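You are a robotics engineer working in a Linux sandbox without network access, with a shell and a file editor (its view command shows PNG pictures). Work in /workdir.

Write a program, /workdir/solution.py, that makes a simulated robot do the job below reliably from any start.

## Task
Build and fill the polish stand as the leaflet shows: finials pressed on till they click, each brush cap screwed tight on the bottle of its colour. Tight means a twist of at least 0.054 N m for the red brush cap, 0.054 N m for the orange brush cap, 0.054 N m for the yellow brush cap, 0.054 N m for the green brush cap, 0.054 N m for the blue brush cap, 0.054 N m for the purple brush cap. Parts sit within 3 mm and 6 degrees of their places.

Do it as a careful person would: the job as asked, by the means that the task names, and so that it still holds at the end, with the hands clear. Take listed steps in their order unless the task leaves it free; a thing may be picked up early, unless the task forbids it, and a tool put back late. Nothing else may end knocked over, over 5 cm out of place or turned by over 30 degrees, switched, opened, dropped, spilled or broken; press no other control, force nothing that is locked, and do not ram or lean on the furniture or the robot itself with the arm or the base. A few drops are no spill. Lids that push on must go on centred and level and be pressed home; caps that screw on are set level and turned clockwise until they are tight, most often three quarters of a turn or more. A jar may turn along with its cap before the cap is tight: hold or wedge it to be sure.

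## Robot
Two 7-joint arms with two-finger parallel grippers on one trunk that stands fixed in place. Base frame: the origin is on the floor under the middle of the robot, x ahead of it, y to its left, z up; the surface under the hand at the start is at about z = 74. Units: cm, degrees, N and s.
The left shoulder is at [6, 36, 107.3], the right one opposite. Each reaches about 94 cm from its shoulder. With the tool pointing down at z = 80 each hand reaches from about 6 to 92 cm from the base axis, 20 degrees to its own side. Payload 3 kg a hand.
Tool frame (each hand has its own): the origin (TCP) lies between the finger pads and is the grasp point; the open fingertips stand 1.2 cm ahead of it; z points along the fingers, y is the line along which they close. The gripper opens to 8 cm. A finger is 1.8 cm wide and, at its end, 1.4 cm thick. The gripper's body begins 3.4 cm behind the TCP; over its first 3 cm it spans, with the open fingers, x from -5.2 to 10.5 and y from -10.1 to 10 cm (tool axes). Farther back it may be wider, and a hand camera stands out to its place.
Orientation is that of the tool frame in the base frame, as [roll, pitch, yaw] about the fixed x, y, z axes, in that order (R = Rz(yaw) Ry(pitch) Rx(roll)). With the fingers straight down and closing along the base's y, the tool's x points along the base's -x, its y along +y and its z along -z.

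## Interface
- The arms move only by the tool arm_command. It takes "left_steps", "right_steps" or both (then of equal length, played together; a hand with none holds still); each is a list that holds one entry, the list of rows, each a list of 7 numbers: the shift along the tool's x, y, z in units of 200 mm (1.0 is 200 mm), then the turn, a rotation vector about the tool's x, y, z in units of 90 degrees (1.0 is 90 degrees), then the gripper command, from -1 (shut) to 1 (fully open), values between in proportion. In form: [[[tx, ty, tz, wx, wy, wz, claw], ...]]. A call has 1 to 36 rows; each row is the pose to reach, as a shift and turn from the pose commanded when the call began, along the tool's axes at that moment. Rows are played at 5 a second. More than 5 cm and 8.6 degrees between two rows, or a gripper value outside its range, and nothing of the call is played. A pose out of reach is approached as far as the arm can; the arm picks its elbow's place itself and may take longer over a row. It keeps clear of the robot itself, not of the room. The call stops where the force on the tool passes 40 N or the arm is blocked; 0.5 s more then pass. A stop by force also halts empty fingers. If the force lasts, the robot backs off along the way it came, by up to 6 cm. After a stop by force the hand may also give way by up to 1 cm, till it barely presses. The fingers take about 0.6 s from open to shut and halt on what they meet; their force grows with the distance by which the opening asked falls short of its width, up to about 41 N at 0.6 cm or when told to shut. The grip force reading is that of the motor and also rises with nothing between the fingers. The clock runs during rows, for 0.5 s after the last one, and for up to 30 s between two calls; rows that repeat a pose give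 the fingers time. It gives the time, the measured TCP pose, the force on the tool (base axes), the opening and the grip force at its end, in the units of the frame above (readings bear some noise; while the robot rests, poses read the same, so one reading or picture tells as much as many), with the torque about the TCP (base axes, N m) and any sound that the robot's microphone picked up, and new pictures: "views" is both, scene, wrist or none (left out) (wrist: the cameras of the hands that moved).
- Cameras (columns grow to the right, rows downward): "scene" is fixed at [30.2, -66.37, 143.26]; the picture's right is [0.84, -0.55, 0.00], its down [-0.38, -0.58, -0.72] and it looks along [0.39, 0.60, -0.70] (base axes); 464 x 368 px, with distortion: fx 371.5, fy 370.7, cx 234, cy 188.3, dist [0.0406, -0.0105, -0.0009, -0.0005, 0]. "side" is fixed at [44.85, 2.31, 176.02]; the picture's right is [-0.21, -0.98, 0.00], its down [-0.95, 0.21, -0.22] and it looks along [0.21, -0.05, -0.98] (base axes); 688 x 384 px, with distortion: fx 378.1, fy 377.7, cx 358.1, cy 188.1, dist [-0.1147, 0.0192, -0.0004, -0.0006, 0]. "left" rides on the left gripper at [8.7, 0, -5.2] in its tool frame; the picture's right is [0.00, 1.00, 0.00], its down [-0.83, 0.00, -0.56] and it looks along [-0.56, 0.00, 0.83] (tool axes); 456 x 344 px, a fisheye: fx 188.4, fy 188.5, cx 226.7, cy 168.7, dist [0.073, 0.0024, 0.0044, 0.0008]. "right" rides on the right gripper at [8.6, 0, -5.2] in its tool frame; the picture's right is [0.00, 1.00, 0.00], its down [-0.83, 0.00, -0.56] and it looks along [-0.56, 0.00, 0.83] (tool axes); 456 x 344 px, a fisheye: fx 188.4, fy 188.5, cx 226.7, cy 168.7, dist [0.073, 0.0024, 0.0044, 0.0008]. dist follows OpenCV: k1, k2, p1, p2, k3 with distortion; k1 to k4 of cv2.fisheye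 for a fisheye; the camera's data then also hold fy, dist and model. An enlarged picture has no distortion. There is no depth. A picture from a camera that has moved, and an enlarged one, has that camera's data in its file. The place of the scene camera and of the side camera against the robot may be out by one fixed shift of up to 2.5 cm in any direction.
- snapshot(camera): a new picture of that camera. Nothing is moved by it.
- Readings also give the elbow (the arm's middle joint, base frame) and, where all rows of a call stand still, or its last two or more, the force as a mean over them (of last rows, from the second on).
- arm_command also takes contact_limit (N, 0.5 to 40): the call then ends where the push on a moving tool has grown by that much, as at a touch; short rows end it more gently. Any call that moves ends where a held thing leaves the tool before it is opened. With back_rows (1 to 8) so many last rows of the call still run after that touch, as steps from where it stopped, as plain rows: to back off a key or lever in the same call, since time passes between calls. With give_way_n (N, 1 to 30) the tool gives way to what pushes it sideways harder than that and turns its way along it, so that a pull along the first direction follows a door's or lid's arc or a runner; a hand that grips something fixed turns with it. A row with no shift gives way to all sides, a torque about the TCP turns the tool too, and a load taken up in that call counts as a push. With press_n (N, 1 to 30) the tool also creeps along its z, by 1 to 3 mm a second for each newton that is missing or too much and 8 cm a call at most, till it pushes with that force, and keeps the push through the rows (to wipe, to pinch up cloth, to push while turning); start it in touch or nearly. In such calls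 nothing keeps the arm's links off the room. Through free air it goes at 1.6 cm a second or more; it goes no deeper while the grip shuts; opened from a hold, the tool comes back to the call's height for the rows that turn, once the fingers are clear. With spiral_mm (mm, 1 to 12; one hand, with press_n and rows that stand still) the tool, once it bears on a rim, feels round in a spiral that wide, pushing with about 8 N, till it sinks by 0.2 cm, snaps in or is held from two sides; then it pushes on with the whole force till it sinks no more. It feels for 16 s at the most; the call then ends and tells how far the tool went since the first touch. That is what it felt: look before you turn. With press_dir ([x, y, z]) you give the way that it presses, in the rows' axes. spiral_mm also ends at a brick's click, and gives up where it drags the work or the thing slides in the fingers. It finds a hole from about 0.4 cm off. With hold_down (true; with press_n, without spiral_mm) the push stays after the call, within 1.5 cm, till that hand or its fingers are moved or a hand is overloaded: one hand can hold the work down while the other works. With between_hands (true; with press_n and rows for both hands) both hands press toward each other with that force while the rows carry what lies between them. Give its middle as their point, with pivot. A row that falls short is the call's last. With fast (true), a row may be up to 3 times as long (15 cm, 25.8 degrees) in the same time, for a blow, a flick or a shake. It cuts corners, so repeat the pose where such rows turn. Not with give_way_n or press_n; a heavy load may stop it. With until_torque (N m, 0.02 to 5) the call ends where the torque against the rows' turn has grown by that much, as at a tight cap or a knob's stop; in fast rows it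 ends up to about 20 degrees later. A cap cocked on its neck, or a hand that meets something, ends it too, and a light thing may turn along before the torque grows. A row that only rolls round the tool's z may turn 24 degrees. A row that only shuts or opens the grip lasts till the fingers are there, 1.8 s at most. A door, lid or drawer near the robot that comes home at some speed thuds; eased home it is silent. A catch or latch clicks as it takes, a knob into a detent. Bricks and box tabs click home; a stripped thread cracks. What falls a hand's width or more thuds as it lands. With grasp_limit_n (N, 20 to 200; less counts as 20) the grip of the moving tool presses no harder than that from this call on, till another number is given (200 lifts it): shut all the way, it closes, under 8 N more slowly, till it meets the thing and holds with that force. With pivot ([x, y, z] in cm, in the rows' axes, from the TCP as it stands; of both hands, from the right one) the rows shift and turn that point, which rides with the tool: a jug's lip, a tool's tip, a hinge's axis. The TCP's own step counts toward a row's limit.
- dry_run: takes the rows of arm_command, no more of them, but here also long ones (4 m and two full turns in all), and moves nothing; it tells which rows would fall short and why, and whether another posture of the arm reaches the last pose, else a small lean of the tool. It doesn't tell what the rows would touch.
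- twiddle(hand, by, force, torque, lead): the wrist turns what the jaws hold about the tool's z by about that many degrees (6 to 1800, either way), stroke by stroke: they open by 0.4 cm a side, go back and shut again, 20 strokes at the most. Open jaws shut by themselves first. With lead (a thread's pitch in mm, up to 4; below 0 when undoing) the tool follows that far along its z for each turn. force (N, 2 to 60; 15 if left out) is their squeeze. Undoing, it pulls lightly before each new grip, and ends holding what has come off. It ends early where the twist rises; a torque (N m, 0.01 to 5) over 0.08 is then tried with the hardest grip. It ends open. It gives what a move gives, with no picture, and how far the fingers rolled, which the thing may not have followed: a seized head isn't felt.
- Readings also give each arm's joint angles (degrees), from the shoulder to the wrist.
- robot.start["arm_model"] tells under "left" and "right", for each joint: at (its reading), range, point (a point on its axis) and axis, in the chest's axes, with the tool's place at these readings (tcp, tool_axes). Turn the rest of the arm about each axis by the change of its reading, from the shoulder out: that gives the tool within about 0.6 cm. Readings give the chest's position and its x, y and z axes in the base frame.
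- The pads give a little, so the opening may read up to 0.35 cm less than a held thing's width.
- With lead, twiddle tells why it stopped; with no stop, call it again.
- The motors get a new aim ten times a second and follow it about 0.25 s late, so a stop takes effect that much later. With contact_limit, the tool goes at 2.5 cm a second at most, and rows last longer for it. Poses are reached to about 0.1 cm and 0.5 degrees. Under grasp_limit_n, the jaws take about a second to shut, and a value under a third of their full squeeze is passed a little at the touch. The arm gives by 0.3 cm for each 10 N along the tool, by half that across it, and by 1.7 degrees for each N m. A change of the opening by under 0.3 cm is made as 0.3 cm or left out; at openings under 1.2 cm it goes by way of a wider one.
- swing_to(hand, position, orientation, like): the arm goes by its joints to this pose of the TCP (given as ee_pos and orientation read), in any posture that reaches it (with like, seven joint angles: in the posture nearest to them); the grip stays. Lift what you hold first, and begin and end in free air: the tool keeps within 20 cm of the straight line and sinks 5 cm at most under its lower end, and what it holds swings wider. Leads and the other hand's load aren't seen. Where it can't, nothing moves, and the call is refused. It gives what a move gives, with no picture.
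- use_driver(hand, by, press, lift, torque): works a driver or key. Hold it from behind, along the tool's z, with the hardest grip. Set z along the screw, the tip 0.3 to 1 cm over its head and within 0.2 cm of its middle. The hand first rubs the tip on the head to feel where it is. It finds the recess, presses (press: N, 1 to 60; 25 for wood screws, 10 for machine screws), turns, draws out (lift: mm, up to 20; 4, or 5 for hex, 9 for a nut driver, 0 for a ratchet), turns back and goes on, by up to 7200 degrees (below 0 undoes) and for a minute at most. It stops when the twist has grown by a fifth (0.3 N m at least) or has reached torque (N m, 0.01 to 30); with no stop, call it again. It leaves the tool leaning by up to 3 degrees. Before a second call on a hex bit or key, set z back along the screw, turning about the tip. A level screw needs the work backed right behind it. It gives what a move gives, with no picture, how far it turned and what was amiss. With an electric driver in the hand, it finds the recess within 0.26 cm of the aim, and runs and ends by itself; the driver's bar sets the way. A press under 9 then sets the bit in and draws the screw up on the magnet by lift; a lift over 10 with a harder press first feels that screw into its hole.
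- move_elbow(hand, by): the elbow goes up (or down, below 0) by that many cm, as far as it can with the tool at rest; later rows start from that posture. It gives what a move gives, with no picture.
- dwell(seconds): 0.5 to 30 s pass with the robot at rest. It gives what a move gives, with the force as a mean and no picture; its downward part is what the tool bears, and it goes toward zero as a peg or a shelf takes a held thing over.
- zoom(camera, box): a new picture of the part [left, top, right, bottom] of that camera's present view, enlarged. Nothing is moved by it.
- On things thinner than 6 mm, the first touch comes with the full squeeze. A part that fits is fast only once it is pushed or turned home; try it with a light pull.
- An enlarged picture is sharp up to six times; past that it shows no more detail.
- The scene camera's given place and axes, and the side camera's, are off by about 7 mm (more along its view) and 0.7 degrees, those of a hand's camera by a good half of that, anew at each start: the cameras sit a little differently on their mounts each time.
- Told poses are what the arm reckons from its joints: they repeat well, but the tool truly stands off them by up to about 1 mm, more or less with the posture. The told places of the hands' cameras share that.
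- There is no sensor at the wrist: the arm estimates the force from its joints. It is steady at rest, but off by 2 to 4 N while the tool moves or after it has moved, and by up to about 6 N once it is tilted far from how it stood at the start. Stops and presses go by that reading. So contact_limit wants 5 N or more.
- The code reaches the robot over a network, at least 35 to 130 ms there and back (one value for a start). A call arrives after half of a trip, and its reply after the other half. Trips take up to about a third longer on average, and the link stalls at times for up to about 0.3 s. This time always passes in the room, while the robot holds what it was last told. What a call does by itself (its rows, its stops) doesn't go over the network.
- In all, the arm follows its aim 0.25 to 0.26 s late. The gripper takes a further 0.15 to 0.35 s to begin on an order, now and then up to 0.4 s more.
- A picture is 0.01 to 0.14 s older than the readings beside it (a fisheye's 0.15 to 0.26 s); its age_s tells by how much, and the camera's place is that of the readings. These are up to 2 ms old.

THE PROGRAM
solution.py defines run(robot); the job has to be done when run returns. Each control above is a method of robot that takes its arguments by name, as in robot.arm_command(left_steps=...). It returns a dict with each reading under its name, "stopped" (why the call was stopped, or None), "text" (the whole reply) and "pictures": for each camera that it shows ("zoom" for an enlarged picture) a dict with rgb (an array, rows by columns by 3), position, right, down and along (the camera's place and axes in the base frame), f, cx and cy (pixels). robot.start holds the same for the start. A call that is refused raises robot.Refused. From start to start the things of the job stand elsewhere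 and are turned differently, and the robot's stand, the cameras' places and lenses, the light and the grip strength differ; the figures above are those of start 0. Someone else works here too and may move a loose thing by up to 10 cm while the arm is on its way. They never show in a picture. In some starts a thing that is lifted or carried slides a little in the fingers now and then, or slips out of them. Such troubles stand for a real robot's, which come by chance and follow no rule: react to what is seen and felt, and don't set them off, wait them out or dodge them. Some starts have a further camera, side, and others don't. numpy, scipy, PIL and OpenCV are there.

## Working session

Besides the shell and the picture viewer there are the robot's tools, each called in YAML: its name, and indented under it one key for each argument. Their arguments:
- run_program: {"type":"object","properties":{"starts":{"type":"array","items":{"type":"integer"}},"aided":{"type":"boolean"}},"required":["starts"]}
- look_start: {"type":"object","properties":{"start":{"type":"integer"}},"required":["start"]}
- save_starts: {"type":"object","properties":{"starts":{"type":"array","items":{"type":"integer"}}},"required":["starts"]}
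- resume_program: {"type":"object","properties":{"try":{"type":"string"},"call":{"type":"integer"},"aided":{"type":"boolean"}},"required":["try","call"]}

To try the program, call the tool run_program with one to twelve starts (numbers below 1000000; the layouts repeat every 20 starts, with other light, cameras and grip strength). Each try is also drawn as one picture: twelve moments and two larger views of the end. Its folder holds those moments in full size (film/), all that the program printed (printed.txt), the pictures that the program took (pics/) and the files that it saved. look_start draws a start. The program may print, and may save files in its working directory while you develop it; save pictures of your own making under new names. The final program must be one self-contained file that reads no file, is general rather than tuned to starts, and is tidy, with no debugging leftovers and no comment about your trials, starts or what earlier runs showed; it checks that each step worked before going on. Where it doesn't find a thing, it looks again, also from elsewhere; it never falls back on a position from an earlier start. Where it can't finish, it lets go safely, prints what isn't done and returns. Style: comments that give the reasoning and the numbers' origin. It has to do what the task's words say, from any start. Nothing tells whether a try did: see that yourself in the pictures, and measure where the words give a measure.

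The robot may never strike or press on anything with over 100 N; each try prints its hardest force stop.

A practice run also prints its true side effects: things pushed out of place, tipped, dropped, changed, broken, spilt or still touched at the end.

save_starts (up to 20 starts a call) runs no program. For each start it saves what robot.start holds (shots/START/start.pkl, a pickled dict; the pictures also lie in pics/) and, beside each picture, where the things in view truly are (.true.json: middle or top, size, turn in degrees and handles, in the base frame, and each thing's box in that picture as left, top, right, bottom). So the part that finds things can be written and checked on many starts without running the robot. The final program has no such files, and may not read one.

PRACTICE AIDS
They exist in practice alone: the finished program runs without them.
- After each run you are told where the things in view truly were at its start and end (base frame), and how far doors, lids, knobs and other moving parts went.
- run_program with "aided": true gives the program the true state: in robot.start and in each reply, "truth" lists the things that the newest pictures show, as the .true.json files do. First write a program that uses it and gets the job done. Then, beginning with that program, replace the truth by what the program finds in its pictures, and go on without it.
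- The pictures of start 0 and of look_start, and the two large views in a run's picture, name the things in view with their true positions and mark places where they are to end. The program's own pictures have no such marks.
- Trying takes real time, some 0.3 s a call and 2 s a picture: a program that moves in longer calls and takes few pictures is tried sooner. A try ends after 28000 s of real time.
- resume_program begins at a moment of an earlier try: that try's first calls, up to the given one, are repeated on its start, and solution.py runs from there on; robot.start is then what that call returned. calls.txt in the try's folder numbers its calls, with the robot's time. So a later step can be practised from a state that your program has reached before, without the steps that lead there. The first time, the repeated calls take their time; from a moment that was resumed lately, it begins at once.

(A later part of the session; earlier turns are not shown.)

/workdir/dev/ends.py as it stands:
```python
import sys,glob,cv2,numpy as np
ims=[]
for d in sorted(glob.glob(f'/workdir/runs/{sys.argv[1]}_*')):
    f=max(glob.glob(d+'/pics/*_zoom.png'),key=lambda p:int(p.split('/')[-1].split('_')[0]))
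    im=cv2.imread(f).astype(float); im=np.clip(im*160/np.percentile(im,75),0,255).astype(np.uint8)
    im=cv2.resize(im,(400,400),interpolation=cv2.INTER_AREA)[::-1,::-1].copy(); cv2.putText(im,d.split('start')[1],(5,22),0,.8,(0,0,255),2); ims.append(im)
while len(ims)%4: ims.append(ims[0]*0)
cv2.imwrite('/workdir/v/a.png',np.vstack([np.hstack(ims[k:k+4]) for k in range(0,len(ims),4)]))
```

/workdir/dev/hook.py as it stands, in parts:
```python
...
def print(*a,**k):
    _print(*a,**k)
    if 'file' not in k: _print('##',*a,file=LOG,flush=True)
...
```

run_program:
  starts: [224,225,226,227,228,229,230,231,232,233,234,235]

```text
start 224: the program ran to its end; ended at 1124 s after 486 calls; force stops 0; side effects: none; picture: runs/055_start224/film.png
truly, at the start (base frame, cm): marble slab middle [65.7, -17.1, 78.0], turned -97.0 degrees; riser block middle [75.3, -48.1, 75.7], turned -86.0 degrees; well bar middle [49.1, -43.1, 74.7], turned -78.0 degrees; well bar middle [61.6, -47.8, 74.7], turned -71.0 degrees; colour sign middle [83.6, 7.0, 82.6], turned -86.0 degrees; red polish bottle middle [53.7, 8.4, 76.3], turned -105.0 degrees; orange polish bottle middle [59.6, 2.6, 76.3], turned -73.0 degrees; yellow polish bottle middle [64.1, 10.0, 76.3], turned -86.0 degrees; green polish bottle middle [48.0, 8.5, 76.3], turned -110.0 degrees; blue polish bottle middle [59.8, 8.5, 76.3], turned -85.0 degrees; purple polish bottle middle [65.5, 5.0, 76.3], turned -109.0 degrees; brass finial middle [69.1, -33.2, 74.9], turned -122.0 degrees; brass finial middle [76.9, -33.3, 74.9], turned -79.0 degrees; red brush cap middle [75.3, 15.6, 77.8], turned -95.0 degrees; orange brush cap middle [74.2, 3.0, 77.8], turned -95.0 degrees; yellow brush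 cap middle [76.0, 23.9, 77.8], turned -95.0 degrees
truly, at the end (base frame, cm): marble slab middle [65.7, -17.1, 78.0], turned -97.0 degrees; riser block middle [66.9, -17.3, 77.9], turned -97.0 degrees; well bar middle [60.8, -16.5, 76.9], turned -97.0 degrees; well bar middle [66.9, -17.3, 80.3], turned -97.0 degrees; colour sign middle [71.7, -17.9, 82.8], turned -97.0 degrees; red polish bottle middle [61.5, -10.6, 78.5], turned 173.0 degrees; orange polish bottle middle [60.8, -16.5, 78.5], turned 173.0 degrees; yellow polish bottle middle [60.0, -22.5, 78.5], turned -97.0 degrees; green polish bottle middle [67.7, -11.3, 81.9], turned 173.0 degrees; blue polish bottle middle [66.9, -17.3, 81.9], turned -9.0 degrees; purple polish bottle middle [66.2, -23.2, 81.9], turned 173.0 degrees; brass finial middle [68.1, -7.6, 82.0], turned -129.0 degrees; brass finial middle [65.7, -27.0, 82.0], turned -56.0 degrees; red brush cap middle [61.5, -10.6, 80.2], turned 62.0 degrees; orange brush cap middle [60.8, -16.5, 80.2], turned 109.0 degrees; yellow brush cap middle [60.0, -22.5, 80.2], turned 64.0 degrees
The stand is built and filled.

start 225: the program ran to its end; ended at 1212 s after 510 calls; force stops 0; side effects: none; picture: runs/055_start225/film.png
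truly, at the start (base frame, cm): marble slab middle [68.5, -19.4, 78.0], turned -91.0 degrees; riser block middle [78.6, -48.1, 75.7], turned -92.0 degrees; well bar middle [50.3, -42.0, 74.7], turned -74.0 degrees; well bar middle [65.2, -49.6, 74.7], turned -81.0 degrees; colour sign middle [82.5, 7.1, 82.6], turned -101.0 degrees; red polish bottle middle [64.6, 6.7, 76.3], turned -103.0 degrees; orange polish bottle middle [50.2, -11.9, 76.3], turned -107.0 degrees; yellow polish bottle middle [64.1, 18.8, 76.3], turned -79.0 degrees; green polish bottle middle [56.8, 13.1, 76.3], turned -72.0 degrees; blue polish bottle middle [49.4, -0.9, 76.3], turned -59.0 degrees; purple polish bottle middle [55.5, -9.9, 76.3], turned -53.0 degrees; brass finial middle [81.5, -18.5, 74.9], turned -92.0 degrees; brass finial middle [80.8, -30.2, 74.9], turned -124.0 degrees; red brush cap middle [74.3, 13.3, 77.8], turned -92.0 degrees; orange brush cap middle [73.7, 0.7, 77.8], turned -92.0 degrees; yellow brush cap middle [74.6, 21.7, 77.8], turned -92.0 degrees
truly, at the end (base frame, cm): marble slab middle [68.5, -19.4, 78.0], turned -91.0 degrees; riser block middle [69.7, -19.5, 77.9], turned -91.0 degrees; well bar middle [63.5, -19.4, 76.9], turned -91.0 degrees; well bar middle [69.7, -19.5, 80.3], turned -92.0 degrees; colour sign middle [74.7, -19.5, 82.8], turned -91.0 degrees; red polish bottle middle [63.7, -13.3, 78.5], turned -91.0 degrees; orange polish bottle middle [63.5, -19.3, 78.5], turned 179.0 degrees; yellow polish bottle middle [63.4, -25.4, 78.5], turned -90.0 degrees; green polish bottle middle [69.9, -13.4, 81.9], turned -91.0 degrees; blue polish bottle middle [69.8, -19.5, 81.9], turned -92.0 degrees; purple polish bottle middle [69.6,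 -25.4, 81.9], turned -1.0 degrees; brass finial middle [69.9, -9.6, 82.0], turned -142.0 degrees; brass finial middle [69.5, -29.2, 82.0], turned -109.0 degrees; red brush cap middle [63.7, -13.3, 80.2], turned 42.0 degrees; orange brush cap middle [63.5, -19.3, 80.2], turned 117.0 degrees; yellow brush cap middle [63.4, -25.4, 80.2], turned 117.0 degrees
Setback at the finial: the finial is not where it was.
The stand is built and filled.

start 226: the program ran to its end; ended at 1194 s after 491 calls; force stops 0; side effects: none; picture: runs/055_start226/film.png
truly, at the start (base frame, cm): marble slab middle [67.2, -17.1, 78.0], turned -84.0 degrees; riser block middle [78.8, -42.5, 75.7], turned -92.0 degrees; well bar middle [57.2, -49.7, 74.7], turned -85.0 degrees; well bar middle [69.6, -50.3, 74.7], turned -94.0 degrees; colour sign middle [88.6, 2.3, 82.6], turned -74.0 degrees; red polish bottle middle [67.1, 11.2, 76.3], turned -85.0 degrees; orange polish bottle middle [51.1, -6.0, 76.3], turned -100.0 degrees; yellow polish bottle middle [66.5, 6.2, 76.3], turned -118.0 degrees; green polish bottle middle [49.7, 12.0, 76.3], turned -71.0 degrees; blue polish bottle middle [50.7, 1.9, 76.3], turned -117.0 degrees; purple polish bottle middle [60.1, 3.6, 76.3], turned -90.0 degrees; brass finial middle [80.0, -8.5, 74.9], turned -94.0 degrees; brass finial middle [82.8, -17.8, 74.9], turned -125.0 degrees; red brush cap middle [76.3, 12.9, 77.8], turned -89.0 degrees; orange brush cap middle [76.5, 0.3, 77.8], turned -89.0 degrees; yellow brush cap middle [76.2, 21.3, 77.8], turned -89.0 degrees
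truly, at the end (base frame, cm): marble slab middle [67.2, -17.1, 78.0], turned -84.0 degrees; riser block middle [68.3, -17.0, 77.9], turned -84.0 degrees; well bar middle [62.2, -17.7, 76.9], turned -84.0 degrees; well bar middle [68.4, -17.0, 80.3], turned -84.0 degrees; colour sign middle [73.4, -16.5, 82.8], turned -84.0 degrees; red polish bottle middle [61.6, -11.7, 78.5], turned -174.0 degrees; orange polish bottle middle [62.2, -17.6, 78.5], turned -174.0 degrees; yellow polish bottle middle [62.8, -23.7, 78.5], turned 96.0 degrees; green polish bottle middle [67.8, -11.1, 81.9], turned -84.0 degrees; blue polish bottle middle [68.4, -17.1, 81.9], turned -83.0 degrees; purple polish bottle middle [69.0, -23.0, 81.9], turned -83.0 degrees; brass finial middle [69.4, -26.7, 82.0], turned -160.0 degrees; brass finial middle [67.3, -7.2, 82.0], turned -89.0 degrees; red brush cap middle [61.6, -11.7, 80.2], turned 82.0 degrees; orange brush cap middle [62.2, -17.6, 80.2], turned 97.0 degrees; yellow brush cap middle [62.8, -23.7, 80.2], turned 113.0 degrees
The stand is built and filled.

start 227: the program ran to its end; ended at 1186 s after 498 calls; force stops 0; side effects: none; picture: runs/055_start227/film.png
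truly, at the start (base frame, cm): marble slab middle [68.5, -18.1, 78.0], turned -98.0 degrees; riser block middle [80.7, -45.4, 75.7], turned -84.0 degrees; well bar middle [52.4, -47.6, 74.7], turned -101.0 degrees; well bar middle [64.0, -44.4, 74.7], turned -102.0 degrees; colour sign middle [84.9, 3.9, 82.6], turned -100.0 degrees; red polish bottle middle [54.3, 2.9, 76.3], turned -127.0 degrees; orange polish bottle middle [63.9, 6.0, 76.3], turned -92.0 degrees; yellow polish bottle middle [67.2, 10.7, 76.3], turned -93.0 degrees; green polish bottle middle [58.1, 20.4, 76.3], turned -59.0 degrees; blue polish bottle middle [60.2, 11.5, 76.3], turned -67.0 degrees; purple polish bottle middle [53.6, -7.4, 76.3], turned -95.0 degrees; brass finial middle [80.5, -18.1, 74.9], turned -97.0 degrees; brass finial middle [81.6, -29.9, 74.9], turned -90.0 degrees; red brush cap middle [75.3, 17.6, 77.8], turned -95.0 degrees; orange brush cap middle [74.2, 5.0, 77.8], turned -95.0 degrees; yellow brush cap middle [76.1, 25.9, 77.8], turned -95.0 degrees
truly, at the end (base frame, cm): marble slab middle [68.5, -18.1, 78.0], turned -98.0 degrees; riser block middle [69.7, -18.2, 77.9], turned 82.0 degrees; well bar middle [63.5, -17.4, 76.9], turned -98.0 degrees; well bar middle [69.7, -18.2, 80.3], turned -98.0 degrees; colour sign middle [74.6, -18.9, 82.8], turned -98.0 degrees; red polish bottle middle [64.3, -11.5, 78.5], turned 172.0 degrees; orange polish bottle middle [63.5, -17.4, 78.5], turned -98.0 degrees; yellow polish bottle middle [62.7, -23.3, 78.5], turned -98.0 degrees; green polish bottle middle [70.5, -12.3, 81.9], turned -98.0 degrees; blue polish bottle middle [69.7, -18.2, 81.9], turned -98.0 degrees; purple polish bottle middle [68.8, -24.2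, 81.9], turned -97.0 degrees; brass finial middle [71.0, -8.5, 82.0], turned -165.0 degrees; brass finial middle [68.4, -28.0, 82.0], turned -63.0 degrees; red brush cap middle [64.3, -11.5, 80.2], turned 76.0 degrees; orange brush cap middle [63.5, -17.4, 80.2], turned 93.0 degrees; yellow brush cap middle [62.7, -23.3, 80.2], turned 76.0 degrees
The stand is built and filled.

start 228: the program ran to its end; ended at 1189 s after 513 calls; force stops 0; side effects: none; picture: runs/055_start228/film.png
truly, at the start (base frame, cm): marble slab middle [64.2, -28.0, 78.0], turned -66.0 degrees; riser block middle [83.3, -51.8, 75.7], turned -93.0 degrees; well bar middle [56.5, -59.3, 74.7], turned -92.0 degrees; well bar middle [70.2, -56.3, 74.7], turned -71.0 degrees; colour sign middle [94.9, -17.9, 82.6], turned -111.0 degrees; red polish bottle middle [53.9, -3.6, 76.3], turned -67.0 degrees; orange polish bottle middle [58.5, -10.3, 76.3], turned -98.0 degrees; yellow polish bottle middle [66.1, 0.3, 76.3], turned -61.0 degrees; green polish bottle middle [63.1, 10.8, 76.3], turned -57.0 degrees; blue polish bottle middle [54.2, 1.5, 76.3], turned -77.0 degrees; purple polish bottle middle [67.2, -9.4, 76.3], turned -113.0 degrees; brass finial middle [84.0, -20.5, 74.9], turned -97.0 degrees; brass finial middle [83.4, -30.9, 74.9], turned -110.0 degrees; red brush cap middle [74.6, 7.8, 77.8], turned -95.0 degrees; orange brush cap middle [73.5, -4.8, 77.8], turned -95.0 degrees; yellow brush cap middle [75.4, 16.2, 77.8], turned -95.0 degrees
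truly, at the end (base frame, cm): marble slab middle [64.2, -28.0, 78.0], turned -66.0 degrees; riser block middle [65.2, -27.5, 77.9], turned -66.0 degrees; well bar middle [59.6, -30.0, 76.9], turned -66.0 degrees; well bar middle [65.3, -27.5, 80.3], turned -66.0 degrees; colour sign middle [69.9, -25.5, 82.8], turned -66.0 degrees; red polish bottle middle [57.2, -24.5, 78.5], turned -156.0 degrees; orange polish bottle middle [59.6, -30.0, 78.5], turned -156.0 degrees; yellow polish bottle middle [62.0, -35.4, 78.5], turned -67.0 degrees; green polish bottle middle [62.8, -22.0, 81.9], turned -66.0 degrees; blue polish bottle middle [65.3, -27.5, 81.9], turned -155.0 degrees; purple polish bottle middle [67.7, -33.0, 81.9], turned -66.0 degrees; brass finial middle [69.2, -36.4, 82.0], turned -89.0 degrees; brass finial middle [61.3, -18.5, 82.0], turned -12.0 degrees; red brush cap middle [57.2, -24.5, 80.2], turned 80.0 degrees; orange brush cap middle [59.6, -30.0, 80.2], turned 64.0 degrees; yellow brush cap middle [62.0, -35.4, 80.2], turned 48.0 degrees
Setback at the riser: the riser is not where it was.
The stand is built and filled.

start 229: the program ran to its end; ended at 1184 s after 499 calls; force stops 0; side effects: none; picture: runs/055_start229/film.png
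truly, at the start (base frame, cm): marble slab middle [63.0, -18.3, 78.0], turned -108.0 degrees; riser block middle [78.3, -45.2, 75.7], turned -91.0 degrees; well bar middle [53.9, -48.4, 74.7], turned -91.0 degrees; well bar middle [70.8, -49.2, 74.7], turned -89.0 degrees; colour sign middle [86.4, -0.2, 82.6], turned -87.0 degrees; red polish bottle middle [78.4, -3.2, 76.3], turned -128.0 degrees; orange polish bottle middle [59.1, 1.6, 76.3], turned -119.0 degrees; yellow polish bottle middle [65.4, 17.0, 76.3], turned -68.0 degrees; green polish bottle middle [54.6, 11.2, 76.3], turned -86.0 degrees; blue polish bottle middle [46.1, 4.5, 76.3], turned -97.0 degrees; purple polish bottle middle [63.7, -0.8, 76.3], turned -94.0 degrees; brass finial middle [78.1, -8.3, 74.9], turned -80.0 degrees; brass finial middle [71.5, -34.5, 74.9], turned -102.0 degrees; red brush cap middle [74.2, 15.8, 77.8], turned -83.0 degrees; orange brush cap middle [75.7, 3.3, 77.8], turned -83.0 degrees; yellow brush cap middle [73.2, 24.2, 77.8], turned -83.0 degrees
truly, at the end (base frame, cm): marble slab middle [63.0, -18.3, 78.0], turned -108.0 degrees; riser block middle [64.1, -18.7, 77.9], turned -108.0 degrees; well bar middle [58.2, -16.8, 76.9], turned -109.0 degrees; well bar middle [64.1, -18.7, 80.3], turned -109.0 degrees; colour sign middle [68.8, -20.3, 82.8], turned -108.0 degrees; red polish bottle middle [60.1, -11.1, 78.5], turned 161.0 degrees; orange polish bottle middle [58.2, -16.7, 78.5], turned -18.0 degrees; yellow polish bottle middle [56.3, -22.4, 78.5], turned -109.0 degrees; green polish bottle middle [66.0, -13.0, 81.9], turned -108.0 degrees; blue polish bottle middle [64.1, -18.7, 81.9], turned -110.0 degrees; purple polish bottle middle [62.2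, -24.4, 81.9], turned -109.0 degrees; brass finial middle [61.0, -28.0, 82.0], turned -99.0 degrees; brass finial middle [67.2, -9.4, 82.0], turned -60.0 degrees; red brush cap middle [60.1, -11.1, 80.2], turned 77.0 degrees; orange brush cap middle [58.2, -16.7, 80.2], turned 94.0 degrees; yellow brush cap middle [56.3, -22.4, 80.2], turned 78.0 degrees
The stand is built and filled.

start 230: the program ran to its end; ended at 1286 s after 562 calls; force stops 0; side effects: none; picture: runs/055_start230/film.png
truly, at the start (base frame, cm): marble slab middle [66.7, 1.5, 78.0], turned -97.0 degrees; riser block middle [77.7, -29.0, 75.7], turned -94.0 degrees; well bar middle [48.1, -21.6, 74.7], turned -102.0 degrees; well bar middle [64.4, -28.1, 74.7], turned -103.0 degrees; colour sign middle [91.7, 19.7, 82.6], turned -117.0 degrees; red polish bottle middle [54.9, 28.8, 76.3], turned -98.0 degrees; orange polish bottle middle [51.0, 21.4, 76.3], turned -113.0 degrees; yellow polish bottle middle [54.3, 38.9, 76.3], turned -91.0 degrees; green polish bottle middle [50.1, 27.7, 76.3], turned -118.0 degrees; blue polish bottle middle [59.1, 18.7, 76.3], turned -60.0 degrees; purple polish bottle middle [68.0, 17.7, 76.3], turned -103.0 degrees; brass finial middle [80.6, 1.9, 74.9], turned -94.0 degrees; brass finial middle [71.8, -13.9, 74.9], turned -91.0 degrees; red brush cap middle [74.4, 31.3, 77.8], turned -92.0 degrees; orange brush cap middle [74.0, 18.7, 77.8], turned -92.0 degrees; yellow brush cap middle [74.7, 39.7, 77.8], turned -92.0 degrees
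truly, at the end (base frame, cm): marble slab middle [66.7, 1.5, 78.0], turned -97.0 degrees; riser block middle [67.9, 1.3, 77.9], turned -97.0 degrees; well bar middle [61.7, 2.1, 76.9], turned -97.0 degrees; well bar middle [67.9, 1.4, 80.3], turned -97.0 degrees; colour sign middle [72.9, 0.8, 82.8], turned -97.0 degrees; red polish bottle middle [62.4, 8.0, 78.5], turned -97.0 degrees; orange polish bottle middle [61.7, 2.1, 78.5], turned -97.0 degrees; yellow polish bottle middle [61.0, -3.9, 78.5], turned -98.0 degrees; green polish bottle middle [68.6, 7.3, 81.9], turned 173.0 degrees; blue polish bottle middle [67.9, 1.4, 81.9], turned -96.0 degrees; purple polish bottle middle [67.2, -4.6, 81.9], turned 84.0 degrees; brass finial middle [66.7, -8.4, 82.0], turned -69.0 degrees; brass finial middle [69.0, 11.1, 82.0], turned -84.0 degrees; red brush cap middle [62.4, 8.0, 80.2], turned 80.0 degrees; orange brush cap middle [61.7, 2.1, 80.2], turned 82.0 degrees; yellow brush cap middle [61.0, -3.9, 80.2], turned 80.0 degrees
Setback at the purple bottle: the purple bottle has slipped out of the fingers.
Setback at the purple bottle: the purple bottle has slipped out of the fingers.
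The stand is built and filled.

start 231: the program ran to its end; ended at 1185 s after 500 calls; force stops 0; side effects: none; picture: runs/055_start231/film.png
truly, at the start (base frame, cm): marble slab middle [67.7, -17.2, 78.0], turned -91.0 degrees; riser block middle [82.0, -40.6, 75.7], turned -86.0 degrees; well bar middle [46.9, -40.4, 74.7], turned -123.0 degrees; well bar middle [68.4, -44.6, 74.7], turned -100.0 degrees; colour sign middle [84.7, 7.1, 82.6], turned -98.0 degrees; red polish bottle middle [54.2, 10.7, 76.3], turned -86.0 degrees; orange polish bottle middle [48.6, -1.0, 76.3], turned -95.0 degrees; yellow polish bottle middle [67.2, 16.9, 76.3], turned -86.0 degrees; green polish bottle middle [60.9, 13.3, 76.3], turned -102.0 degrees; blue polish bottle middle [55.6, 2.6, 76.3], turned -115.0 degrees; purple polish bottle middle [64.7, 3.9, 76.3], turned -91.0 degrees; brass finial middle [78.9, -15.4, 74.9], turned -117.0 degrees; brass finial middle [82.4, -25.6, 74.9], turned -96.0 degrees; red brush cap middle [74.7, 14.4, 77.8], turned -82.0 degrees; orange brush cap middle [76.4, 2.0, 77.8], turned -82.0 degrees; yellow brush cap middle [73.5, 22.8, 77.8], turned -82.0 degrees
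truly, at the end (base frame, cm): marble slab middle [67.7, -17.2, 78.0], turned -91.0 degrees; riser block middle [68.9, -17.2, 77.9], turned -91.0 degrees; well bar middle [62.7, -17.1, 76.9], turned -91.0 degrees; well bar middle [68.9, -17.2, 80.3], turned -91.0 degrees; colour sign middle [73.9, -17.3, 82.8], turned -91.0 degrees; red polish bottle middle [62.8, -11.2, 78.5], turned 179.0 degrees; orange polish bottle middle [62.7, -17.1, 78.5], turned 179.0 degrees; yellow polish bottle middle [62.6, -23.2, 78.5], turned -92.0 degrees; green polish bottle middle [69.0, -11.2, 81.9], turned -91.0 degrees; blue polish bottle middle [68.9, -17.2, 81.9], turned -91.0 degrees; purple polish bottle middle [68.8, -23.2, 81.9], turned -90.0 degrees; brass finial middle [68.8, -27.0, 82.0], turned 153.0 degrees; brass finial middle [69.0, -7.4, 82.0], turned -67.0 degrees; red brush cap middle [62.8, -11.2, 80.2], turned 67.0 degrees; orange brush cap middle [62.7, -17.1, 80.2], turned 54.0 degrees; yellow brush cap middle [62.6, -23.2, 80.2], turned 126.0 degrees
The stand is built and filled.

start 232: the program ran to its end; ended at 1160 s after 494 calls; force stops 0; side effects: none; picture: runs/055_start232/film.png
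truly, at the start (base frame, cm): marble slab middle [67.2, -18.6, 78.0], turned -99.0 degrees; riser block middle [82.1, -42.3, 75.7], turned -86.0 degrees; well bar middle [55.9, -44.5, 74.7], turned -109.0 degrees; well bar middle [72.2, -49.7, 74.7], turned -81.0 degrees; colour sign middle [88.1, -1.5, 82.6], turned -110.0 degrees; red polish bottle middle [67.8, 11.0, 76.3], turned -92.0 degrees; orange polish bottle middle [54.2, -3.7, 76.3], turned -89.0 degrees; yellow polish bottle middle [66.8, 19.2, 76.3], turned -74.0 degrees; green polish bottle middle [49.5, 14.5, 76.3], turned -68.0 degrees; blue polish bottle middle [55.5, 10.2, 76.3], turned -102.0 degrees; purple polish bottle middle [60.1, 0.2, 76.3], turned -108.0 degrees; brass finial middle [84.5, -18.6, 74.9], turned -64.0 degrees; brass finial middle [80.1, -25.1, 74.9], turned -68.0 degrees; red brush cap middle [75.2, 15.8, 77.8], turned -94.0 degrees; orange brush cap middle [74.3, 3.2, 77.8], turned -94.0 degrees; yellow brush cap middle [75.8, 24.2, 77.8], turned -94.0 degrees
truly, at the end (base frame, cm): marble slab middle [67.2, -18.6, 78.0], turned -99.0 degrees; riser block middle [68.3, -18.8, 77.9], turned -99.0 degrees; well bar middle [62.3, -17.8, 76.9], turned -99.0 degrees; well bar middle [68.4, -18.7, 80.3], turned -99.0 degrees; colour sign middle [73.1, -19.5, 82.8], turned -99.0 degrees; red polish bottle middle [63.2, -11.9, 78.5], turned -99.0 degrees; orange polish bottle middle [62.2, -17.8, 78.5], turned 171.0 degrees; yellow polish bottle middle [61.4, -23.8, 78.5], turned -100.0 degrees; green polish bottle middle [69.3, -12.9, 81.9], turned -99.0 degrees; blue polish bottle middle [68.3, -18.8, 81.9], turned -99.0 degrees; purple polish bottle middle [67.4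, -24.7, 81.9], turned -99.0 degrees; brass finial middle [69.9, -9.1, 82.0], turned -13.0 degrees; brass finial middle [66.8, -28.5, 82.0], turned -63.0 degrees; red brush cap middle [63.2, -11.9, 80.2], turned 62.0 degrees; orange brush cap middle [62.2, -17.8, 80.2], turned 77.0 degrees; yellow brush cap middle [61.4, -23.8, 80.2], turned 92.0 degrees
The stand is built and filled.

start 233: the program ran to its end; ended at 1372 s after 554 calls; force stops 0; side effects: none; picture: runs/055_start233/film.png
truly, at the start (base frame, cm): marble slab middle [67.4, -17.4, 78.0], turned -90.0 degrees; riser block middle [76.3, -42.6, 75.7], turned -100.0 degrees; well bar middle [53.6, -45.8, 74.7], turned -110.0 degrees; well bar middle [66.6, -47.2, 74.7], turned -83.0 degrees; colour sign middle [90.3, 0.3, 82.6], turned -78.0 degrees; red polish bottle middle [69.2, 9.2, 76.3], turned -114.0 degrees; orange polish bottle middle [54.9, -11.0, 76.3], turned -85.0 degrees; yellow polish bottle middle [60.8, 4.0, 76.3], turned -94.0 degrees; green polish bottle middle [48.8, 12.8, 76.3], turned -83.0 degrees; blue polish bottle middle [48.8, 6.0, 76.3], turned -82.0 degrees; purple polish bottle middle [68.1, 2.1, 76.3], turned -112.0 degrees; brass finial middle [78.1, -9.2, 74.9], turned -82.0 degrees; brass finial middle [78.2, -20.0, 74.9], turned -88.0 degrees; red brush cap middle [76.0, 12.3, 77.8], turned -86.0 degrees; orange brush cap middle [76.9, -0.3, 77.8], turned -86.0 degrees; yellow brush cap middle [75.4, 20.7, 77.8], turned -86.0 degrees
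truly, at the end (base frame, cm): marble slab middle [67.4, -17.4, 78.0], turned -90.0 degrees; riser block middle [68.7, -17.4, 77.9], turned -90.0 degrees; well bar middle [62.5, -17.5, 76.9], turned -90.0 degrees; well bar middle [68.6, -17.5, 80.3], turned -90.0 degrees; colour sign middle [73.6, -17.5, 82.8], turned -90.0 degrees; red polish bottle middle [62.5, -11.5, 78.5], turned -89.0 degrees; orange polish bottle middle [62.4, -17.4, 78.5], turned -90.0 degrees; yellow polish bottle middle [62.4, -23.4, 78.5], turned -179.0 degrees; green polish bottle middle [68.7, -11.5, 81.9], turned -90.0 degrees; blue polish bottle middle [68.7, -17.5, 81.9], turned -91.0 degrees; purple polish bottle middle [68.6, -23.5, 81.9], turned 180.0 degrees; brass finial middle [68.7, -7.6, 82.0], turned 173.0 degrees; brass finial middle [68.6, -27.2, 82.0], turned -178.0 degrees; red brush cap middle [62.5, -11.5, 80.2], turned 64.0 degrees; orange brush cap middle [62.4, -17.4, 80.2], turned 64.0 degrees; yellow brush cap middle [62.4, -23.4, 80.2], turned 80.0 degrees
Setback at the green cap: the green cap does not go in.
The stand is built and filled.

start 234: the program ran to its end; ended at 1233 s after 513 calls; force stops 0; side effects: none; picture: runs/055_start234/film.png
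truly, at the start (base frame, cm): marble slab middle [64.0, -20.4, 78.0], turned -90.0 degrees; riser block middle [77.2, -40.2, 75.7], turned -97.0 degrees; well bar middle [47.5, -40.1, 74.7], turned -81.0 degrees; well bar middle [63.3, -46.7, 74.7], turned -92.0 degrees; colour sign middle [83.1, 7.3, 82.6], turned -97.0 degrees; red polish bottle middle [65.1, 8.8, 76.3], turned -88.0 degrees; orange polish bottle middle [53.3, -2.2, 76.3], turned -107.0 degrees; yellow polish bottle middle [58.9, 4.0, 76.3], turned -98.0 degrees; green polish bottle middle [61.3, 19.8, 76.3], turned -97.0 degrees; blue polish bottle middle [56.0, 10.0, 76.3], turned -57.0 degrees; purple polish bottle middle [58.8, -3.0, 76.3], turned -62.0 degrees; brass finial middle [76.6, -23.7, 74.9], turned -109.0 degrees; brass finial middle [80.3, -18.6, 74.9], turned -83.0 degrees; red brush cap middle [74.2, 12.2, 77.8], turned -94.0 degrees; orange brush cap middle [73.4, -0.4, 77.8], turned -94.0 degrees; yellow brush cap middle [74.7, 20.5, 77.8], turned -94.0 degrees
truly, at the end (base frame, cm): marble slab middle [64.0, -20.4, 78.0], turned -90.0 degrees; riser block middle [65.2, -20.3, 77.9], turned -90.0 degrees; well bar middle [59.0, -20.5, 76.9], turned -90.0 degrees; well bar middle [65.2, -20.4, 80.3], turned -90.0 degrees; colour sign middle [70.0, -20.4, 82.8], turned -90.0 degrees; red polish bottle middle [59.0, -14.4, 78.5], turned -90.0 degrees; orange polish bottle middle [59.0, -20.4, 78.5], turned -180.0 degrees; yellow polish bottle middle [59.0, -26.5, 78.5], turned -178.0 degrees; green polish bottle middle [65.1, -14.4, 81.9], turned -90.0 degrees; blue polish bottle middle [65.2, -20.4, 81.9], turned -89.0 degrees; purple polish bottle middle [65.2, -26.4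, 81.9], turned -90.0 degrees; brass finial middle [65.2, -30.2, 82.0], turned -108.0 degrees; brass finial middle [65.1, -10.6, 82.0], turned -53.0 degrees; red brush cap middle [59.0, -14.4, 80.2], turned 42.0 degrees; orange brush cap middle [59.0, -20.4, 80.2], turned 87.0 degrees; yellow brush cap middle [59.0, -26.5, 80.2], turned 103.0 degrees
Setback at the orange bottle: the orange bottle has slipped out of the fingers.
The stand is built and filled.

start 235: the program ran to its end; ended at 1223 s after 526 calls; force stops 0; side effects: none; picture: runs/055_start235/film.png
truly, at the start (base frame, cm): marble slab middle [61.0, -17.6, 78.0], turned -84.0 degrees; riser block middle [76.3, -44.9, 75.7], turned -89.0 degrees; well bar middle [49.1, -44.0, 74.7], turned -78.0 degrees; well bar middle [68.4, -42.9, 74.7], turned -89.0 degrees; colour sign middle [86.3, 5.1, 82.6], turned -81.0 degrees; red polish bottle middle [64.5, 10.0, 76.3], turned -86.0 degrees; orange polish bottle middle [59.1, 1.7, 76.3], turned -117.0 degrees; yellow polish bottle middle [79.0, 17.7, 76.3], turned -54.0 degrees; green polish bottle middle [53.4, 6.2, 76.3], turned -83.0 degrees; blue polish bottle middle [50.4, -1.0, 76.3], turned -86.0 degrees; purple polish bottle middle [64.2, -0.9, 76.3], turned -109.0 degrees; brass finial middle [78.2, -30.6, 74.9], turned -130.0 degrees; brass finial middle [75.1, -25.3, 74.9], turned -90.0 degrees; red brush cap middle [72.5, 13.4, 77.8], turned -90.0 degrees; orange brush cap middle [72.4, 0.8, 77.8], turned -90.0 degrees; yellow brush cap middle [72.5, 21.8, 77.8], turned -90.0 degrees
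truly, at the end (base frame, cm): marble slab middle [61.0, -17.6, 78.0], turned -84.0 degrees; riser block middle [62.2, -17.4, 77.9], turned -84.0 degrees; well bar middle [56.0, -18.0, 76.9], turned -84.0 degrees; well bar middle [62.2, -17.4, 80.3], turned -85.0 degrees; colour sign middle [67.2, -16.9, 82.8], turned -84.0 degrees; red polish bottle middle [55.4, -12.1, 78.5], turned -84.0 degrees; orange polish bottle middle [56.0, -18.1, 78.5], turned -174.0 degrees; yellow polish bottle middle [56.6, -23.9, 78.5], turned -173.0 degrees; green polish bottle middle [61.6, -11.5, 81.9], turned -84.0 degrees; blue polish bottle middle [62.2, -17.4, 81.9], turned -85.0 degrees; purple polish bottle middle [62.8, -23.4, 81.9], turned -84.0 degrees; brass finial middle [63.2, -27.2, 82.0], turned -124.0 degrees; brass finial middle [61.2, -7.7, 82.0], turned -70.0 degrees; red brush cap middle [55.4, -12.1, 80.2], turned 81.0 degrees; orange brush cap middle [56.0, -18.1, 80.2], turned 67.0 degrees; yellow brush cap middle [56.6, -23.9, 80.2], turned 52.0 degrees
Setback at the well bar: the well bar has slipped out of the fingers.
Setback at the purple bottle: the purple bottle has slipped out of the fingers.
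The stand is built and filled.
```

```bash
cd /workdir && cmp solution.py final_055.py && echo same && python3 dev/ends.py 055; python3 dev/endfit.py 055 dev/slabs.txt 2>&1 | tail -60; wc -l solution.py
```

```text
same
224 edges 0.84 dz caps,finials +0.01 +0.03 -0.01 +0.01 -0.00 +0.02 -0.01 +0.03 | sign 1.00 lean +1.0 middle off 0.15
225 edges 0.87 dz caps,finials -0.02 -0.01 +0.02 -0.00 +0.02 -0.03 +0.06 -0.02 | sign 0.97 lean -0.1 middle off 0.05
226 edges 0.83 dz caps,finials -0.01 +0.02 -0.03 -0.02 -0.01 +0.03 -0.02 +0.04 | sign 1.00 lean -0.2 middle off 0.05
227 edges 0.88 dz caps,finials +0.01 +0.01 -0.02 +0.02 -0.02 -0.01 +0.08 +0.02 | sign 0.99 lean -0.1 middle off 0.03
228 edges 0.86 dz caps,finials +0.03 +0.04 -0.02 +0.01 +0.02 -0.02 +0.07 +0.01 | sign 1.00 lean -0.2 middle off 0.07
229 edges 0.90 dz caps,finials +0.02 -0.00 -0.00 +0.01 +0.00 +0.00 +0.04 +0.01 | sign 0.96 lean -0.2 middle off 0.05
230 edges 0.88 dz caps,finials -0.00 +0.01 +0.04 -0.01 +0.03 +0.00 -0.00 +0.03 | sign 0.97 lean -0.3 middle off 0.08
231 edges 0.82 dz caps,finials +0.02 -0.02 -0.00 -0.00 -0.00 -0.03 +0.06 +0.01 | sign 0.96 lean -0.1 middle off 0.05
232 edges 0.88 dz caps,finials +0.01 +0.01 +0.08 +0.03 -0.03 -0.00 +0.04 -0.01 | sign 0.94 lean +1.0 middle off 0.14
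233 edges 0.88 dz caps,finials +0.00 +0.05 +0.06 +0.01 +0.02 +0.03 +0.00 +0.05 | sign 1.00 lean -0.1 middle off 0.06
234 edges 0.83 dz caps,finials -0.00 -0.02 -0.02 -0.02 -0.02 -0.04 +0.03 -0.02 | sign 0.96 lean +1.1 middle off 0.14
235 edges 0.85 dz caps,finials -0.02 -0.01 +0.08 -0.02 +0.01 +0.00 -0.04 +0.03 | sign 1.00 lean -0.0 middle off 0.06
2031 solution.py
```

View /workdir/v/a.png

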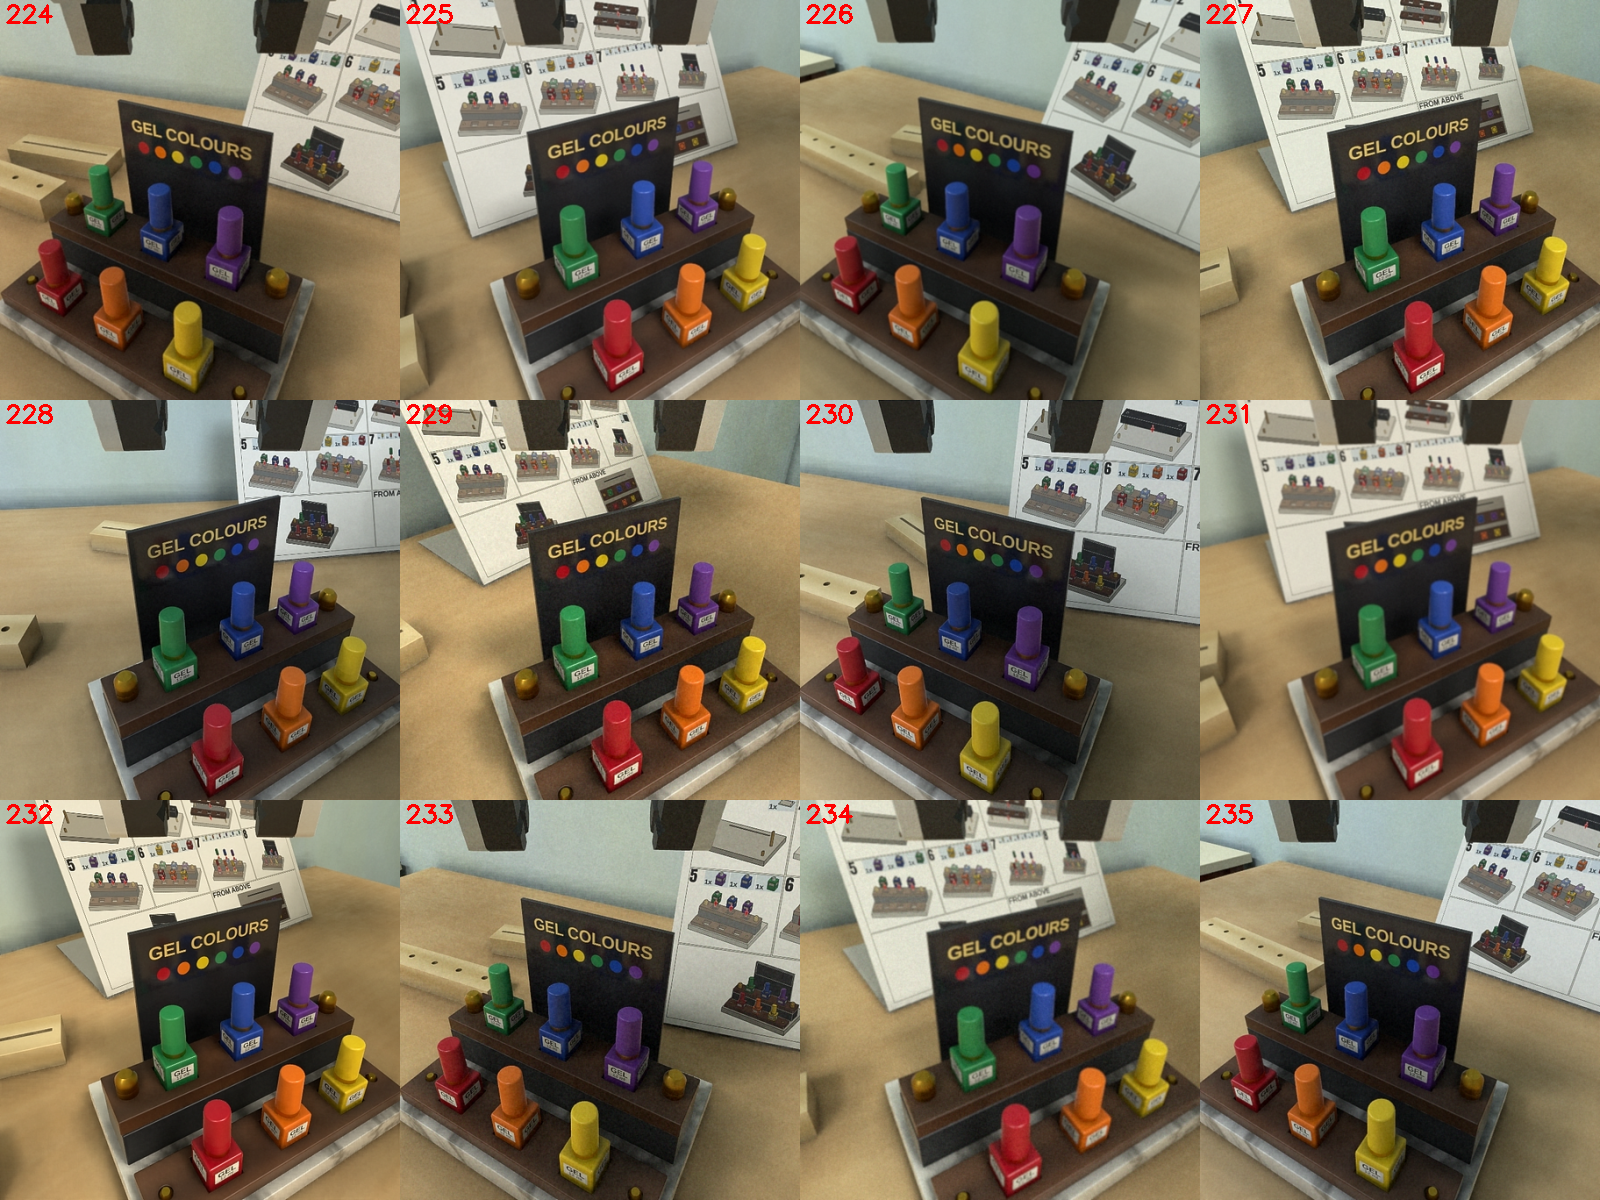

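```bash
cd /workdir && grep -nEi "open\(|np\.load|pickle|imread|imwrite|truth|start [0-9]|trial|run [0-9]|debug" solution.py | head -20; python3 -c "import solution; print(solution.run)"; sed -n 1,60p solution.py
```

```text
666:        trial = Thing(thing.kind, thing.colour, T=T)
667:        company = [other for other in things if other is not thing] + [trial]
668:        support, _ = fit(views, [trial], company, [freedom(trial)], reaches)[trial]
669:        share, sight = np.array([coloured(view, trial, company) for view in views]).T
673:                best = (evidence, trial.T)
705:        trial = Thing(thing.kind, thing.colour, T=tool @ start)
706:        company = [other for other in things if other is not thing] + [trial]
707:        between_pads = Freedom(tool, (0.3, 0.05, 0.3, 0.4, 4, 0.4), [trial])
708:        share, count = fit(views, [trial], company, [between_pads], reaches)[trial]
709:        way = norm((inv(tool) @ trial.T @ inv(first))[:3, 3])  # among equals the shorter slide is the likelier
710:        return count * (4 * share - 3) - 5 * way, share, count, trial.T
1198:    def tumbling(trial):
1199:        return Freedom(trial.T @ pose(centre), (0.5, 0.5, 0.5, 10, 10, 10 * is_square), [trial])
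1318:        trials = []
1324:            trials.append((support, self.slab.T, right.error, mounts[0].total))
1325:        _, self.slab.T, right.error, mounts[0].total = max(trials, key=lambda trial: trial[0])
1436:        trials = [(0.6, root.T)]  # a true fit finds over 0.75 of the edges
1441:            trials.append((share_found(support), root.T))
1442:        best = max(trials, key=lambda trial: trial[0])
1444:        return best is not trials[0]
<function run at 0x7f7e6421b9c0>
"""Builds and fills the polish stand.

The hand cameras find each part by its colour and measure it by fitting a model of its edges to
enlarged pictures. A part is grasped by a hand that can bring it to its place, measured again in the
same picture as that place, lowered in by feel, and seen to sit there before the next step begins.
Finials are pressed till the microphone hears the click, and caps are turned till the twist rises.
A step that goes wrong raises a Setback: the hands are cleared, things are looked for anew, and the
step is tried again.
"""

import collections
import contextlib
import functools
import heapq
import itertools
import math
import types

import cv2
import numpy as np
from numpy.linalg import inv
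from scipy.spatial.transform import Rotation

# ----------------------------------------------------------------------------------------------
# Poses are 4 x 4 matrices; lengths are in cm and angles in degrees throughout.
# ----------------------------------------------------------------------------------------------

TABLE = 74.0  # height of the table top, from the task sheet
X, Y, Z = np.eye(3)


def pose(position=(0, 0, 0), rotation=np.eye(3)):
    T = np.eye(4)
    T[:3, :3], T[:3, 3] = rotation, position
    return T


def shift(x=0.0, y=0.0, z=0.0):
    return pose((x, y, z))


def turn(vector):
    """A turn given as a rotation vector."""
    return pose(rotation=Rotation.from_rotvec(vector, degrees=True).as_matrix())


def turn_of(T):
    """The rotation vector of a pose."""
    return Rotation.from_matrix(T[:3, :3]).as_rotvec(degrees=True)


def apply(T, points):
    return points @ T[:3, :3].T + T[:3, 3]


def screw(step):
    """A small shift (three numbers) and turn (three more) as a pose."""
    return pose(step[:3]) @ turn(step[3:])
```

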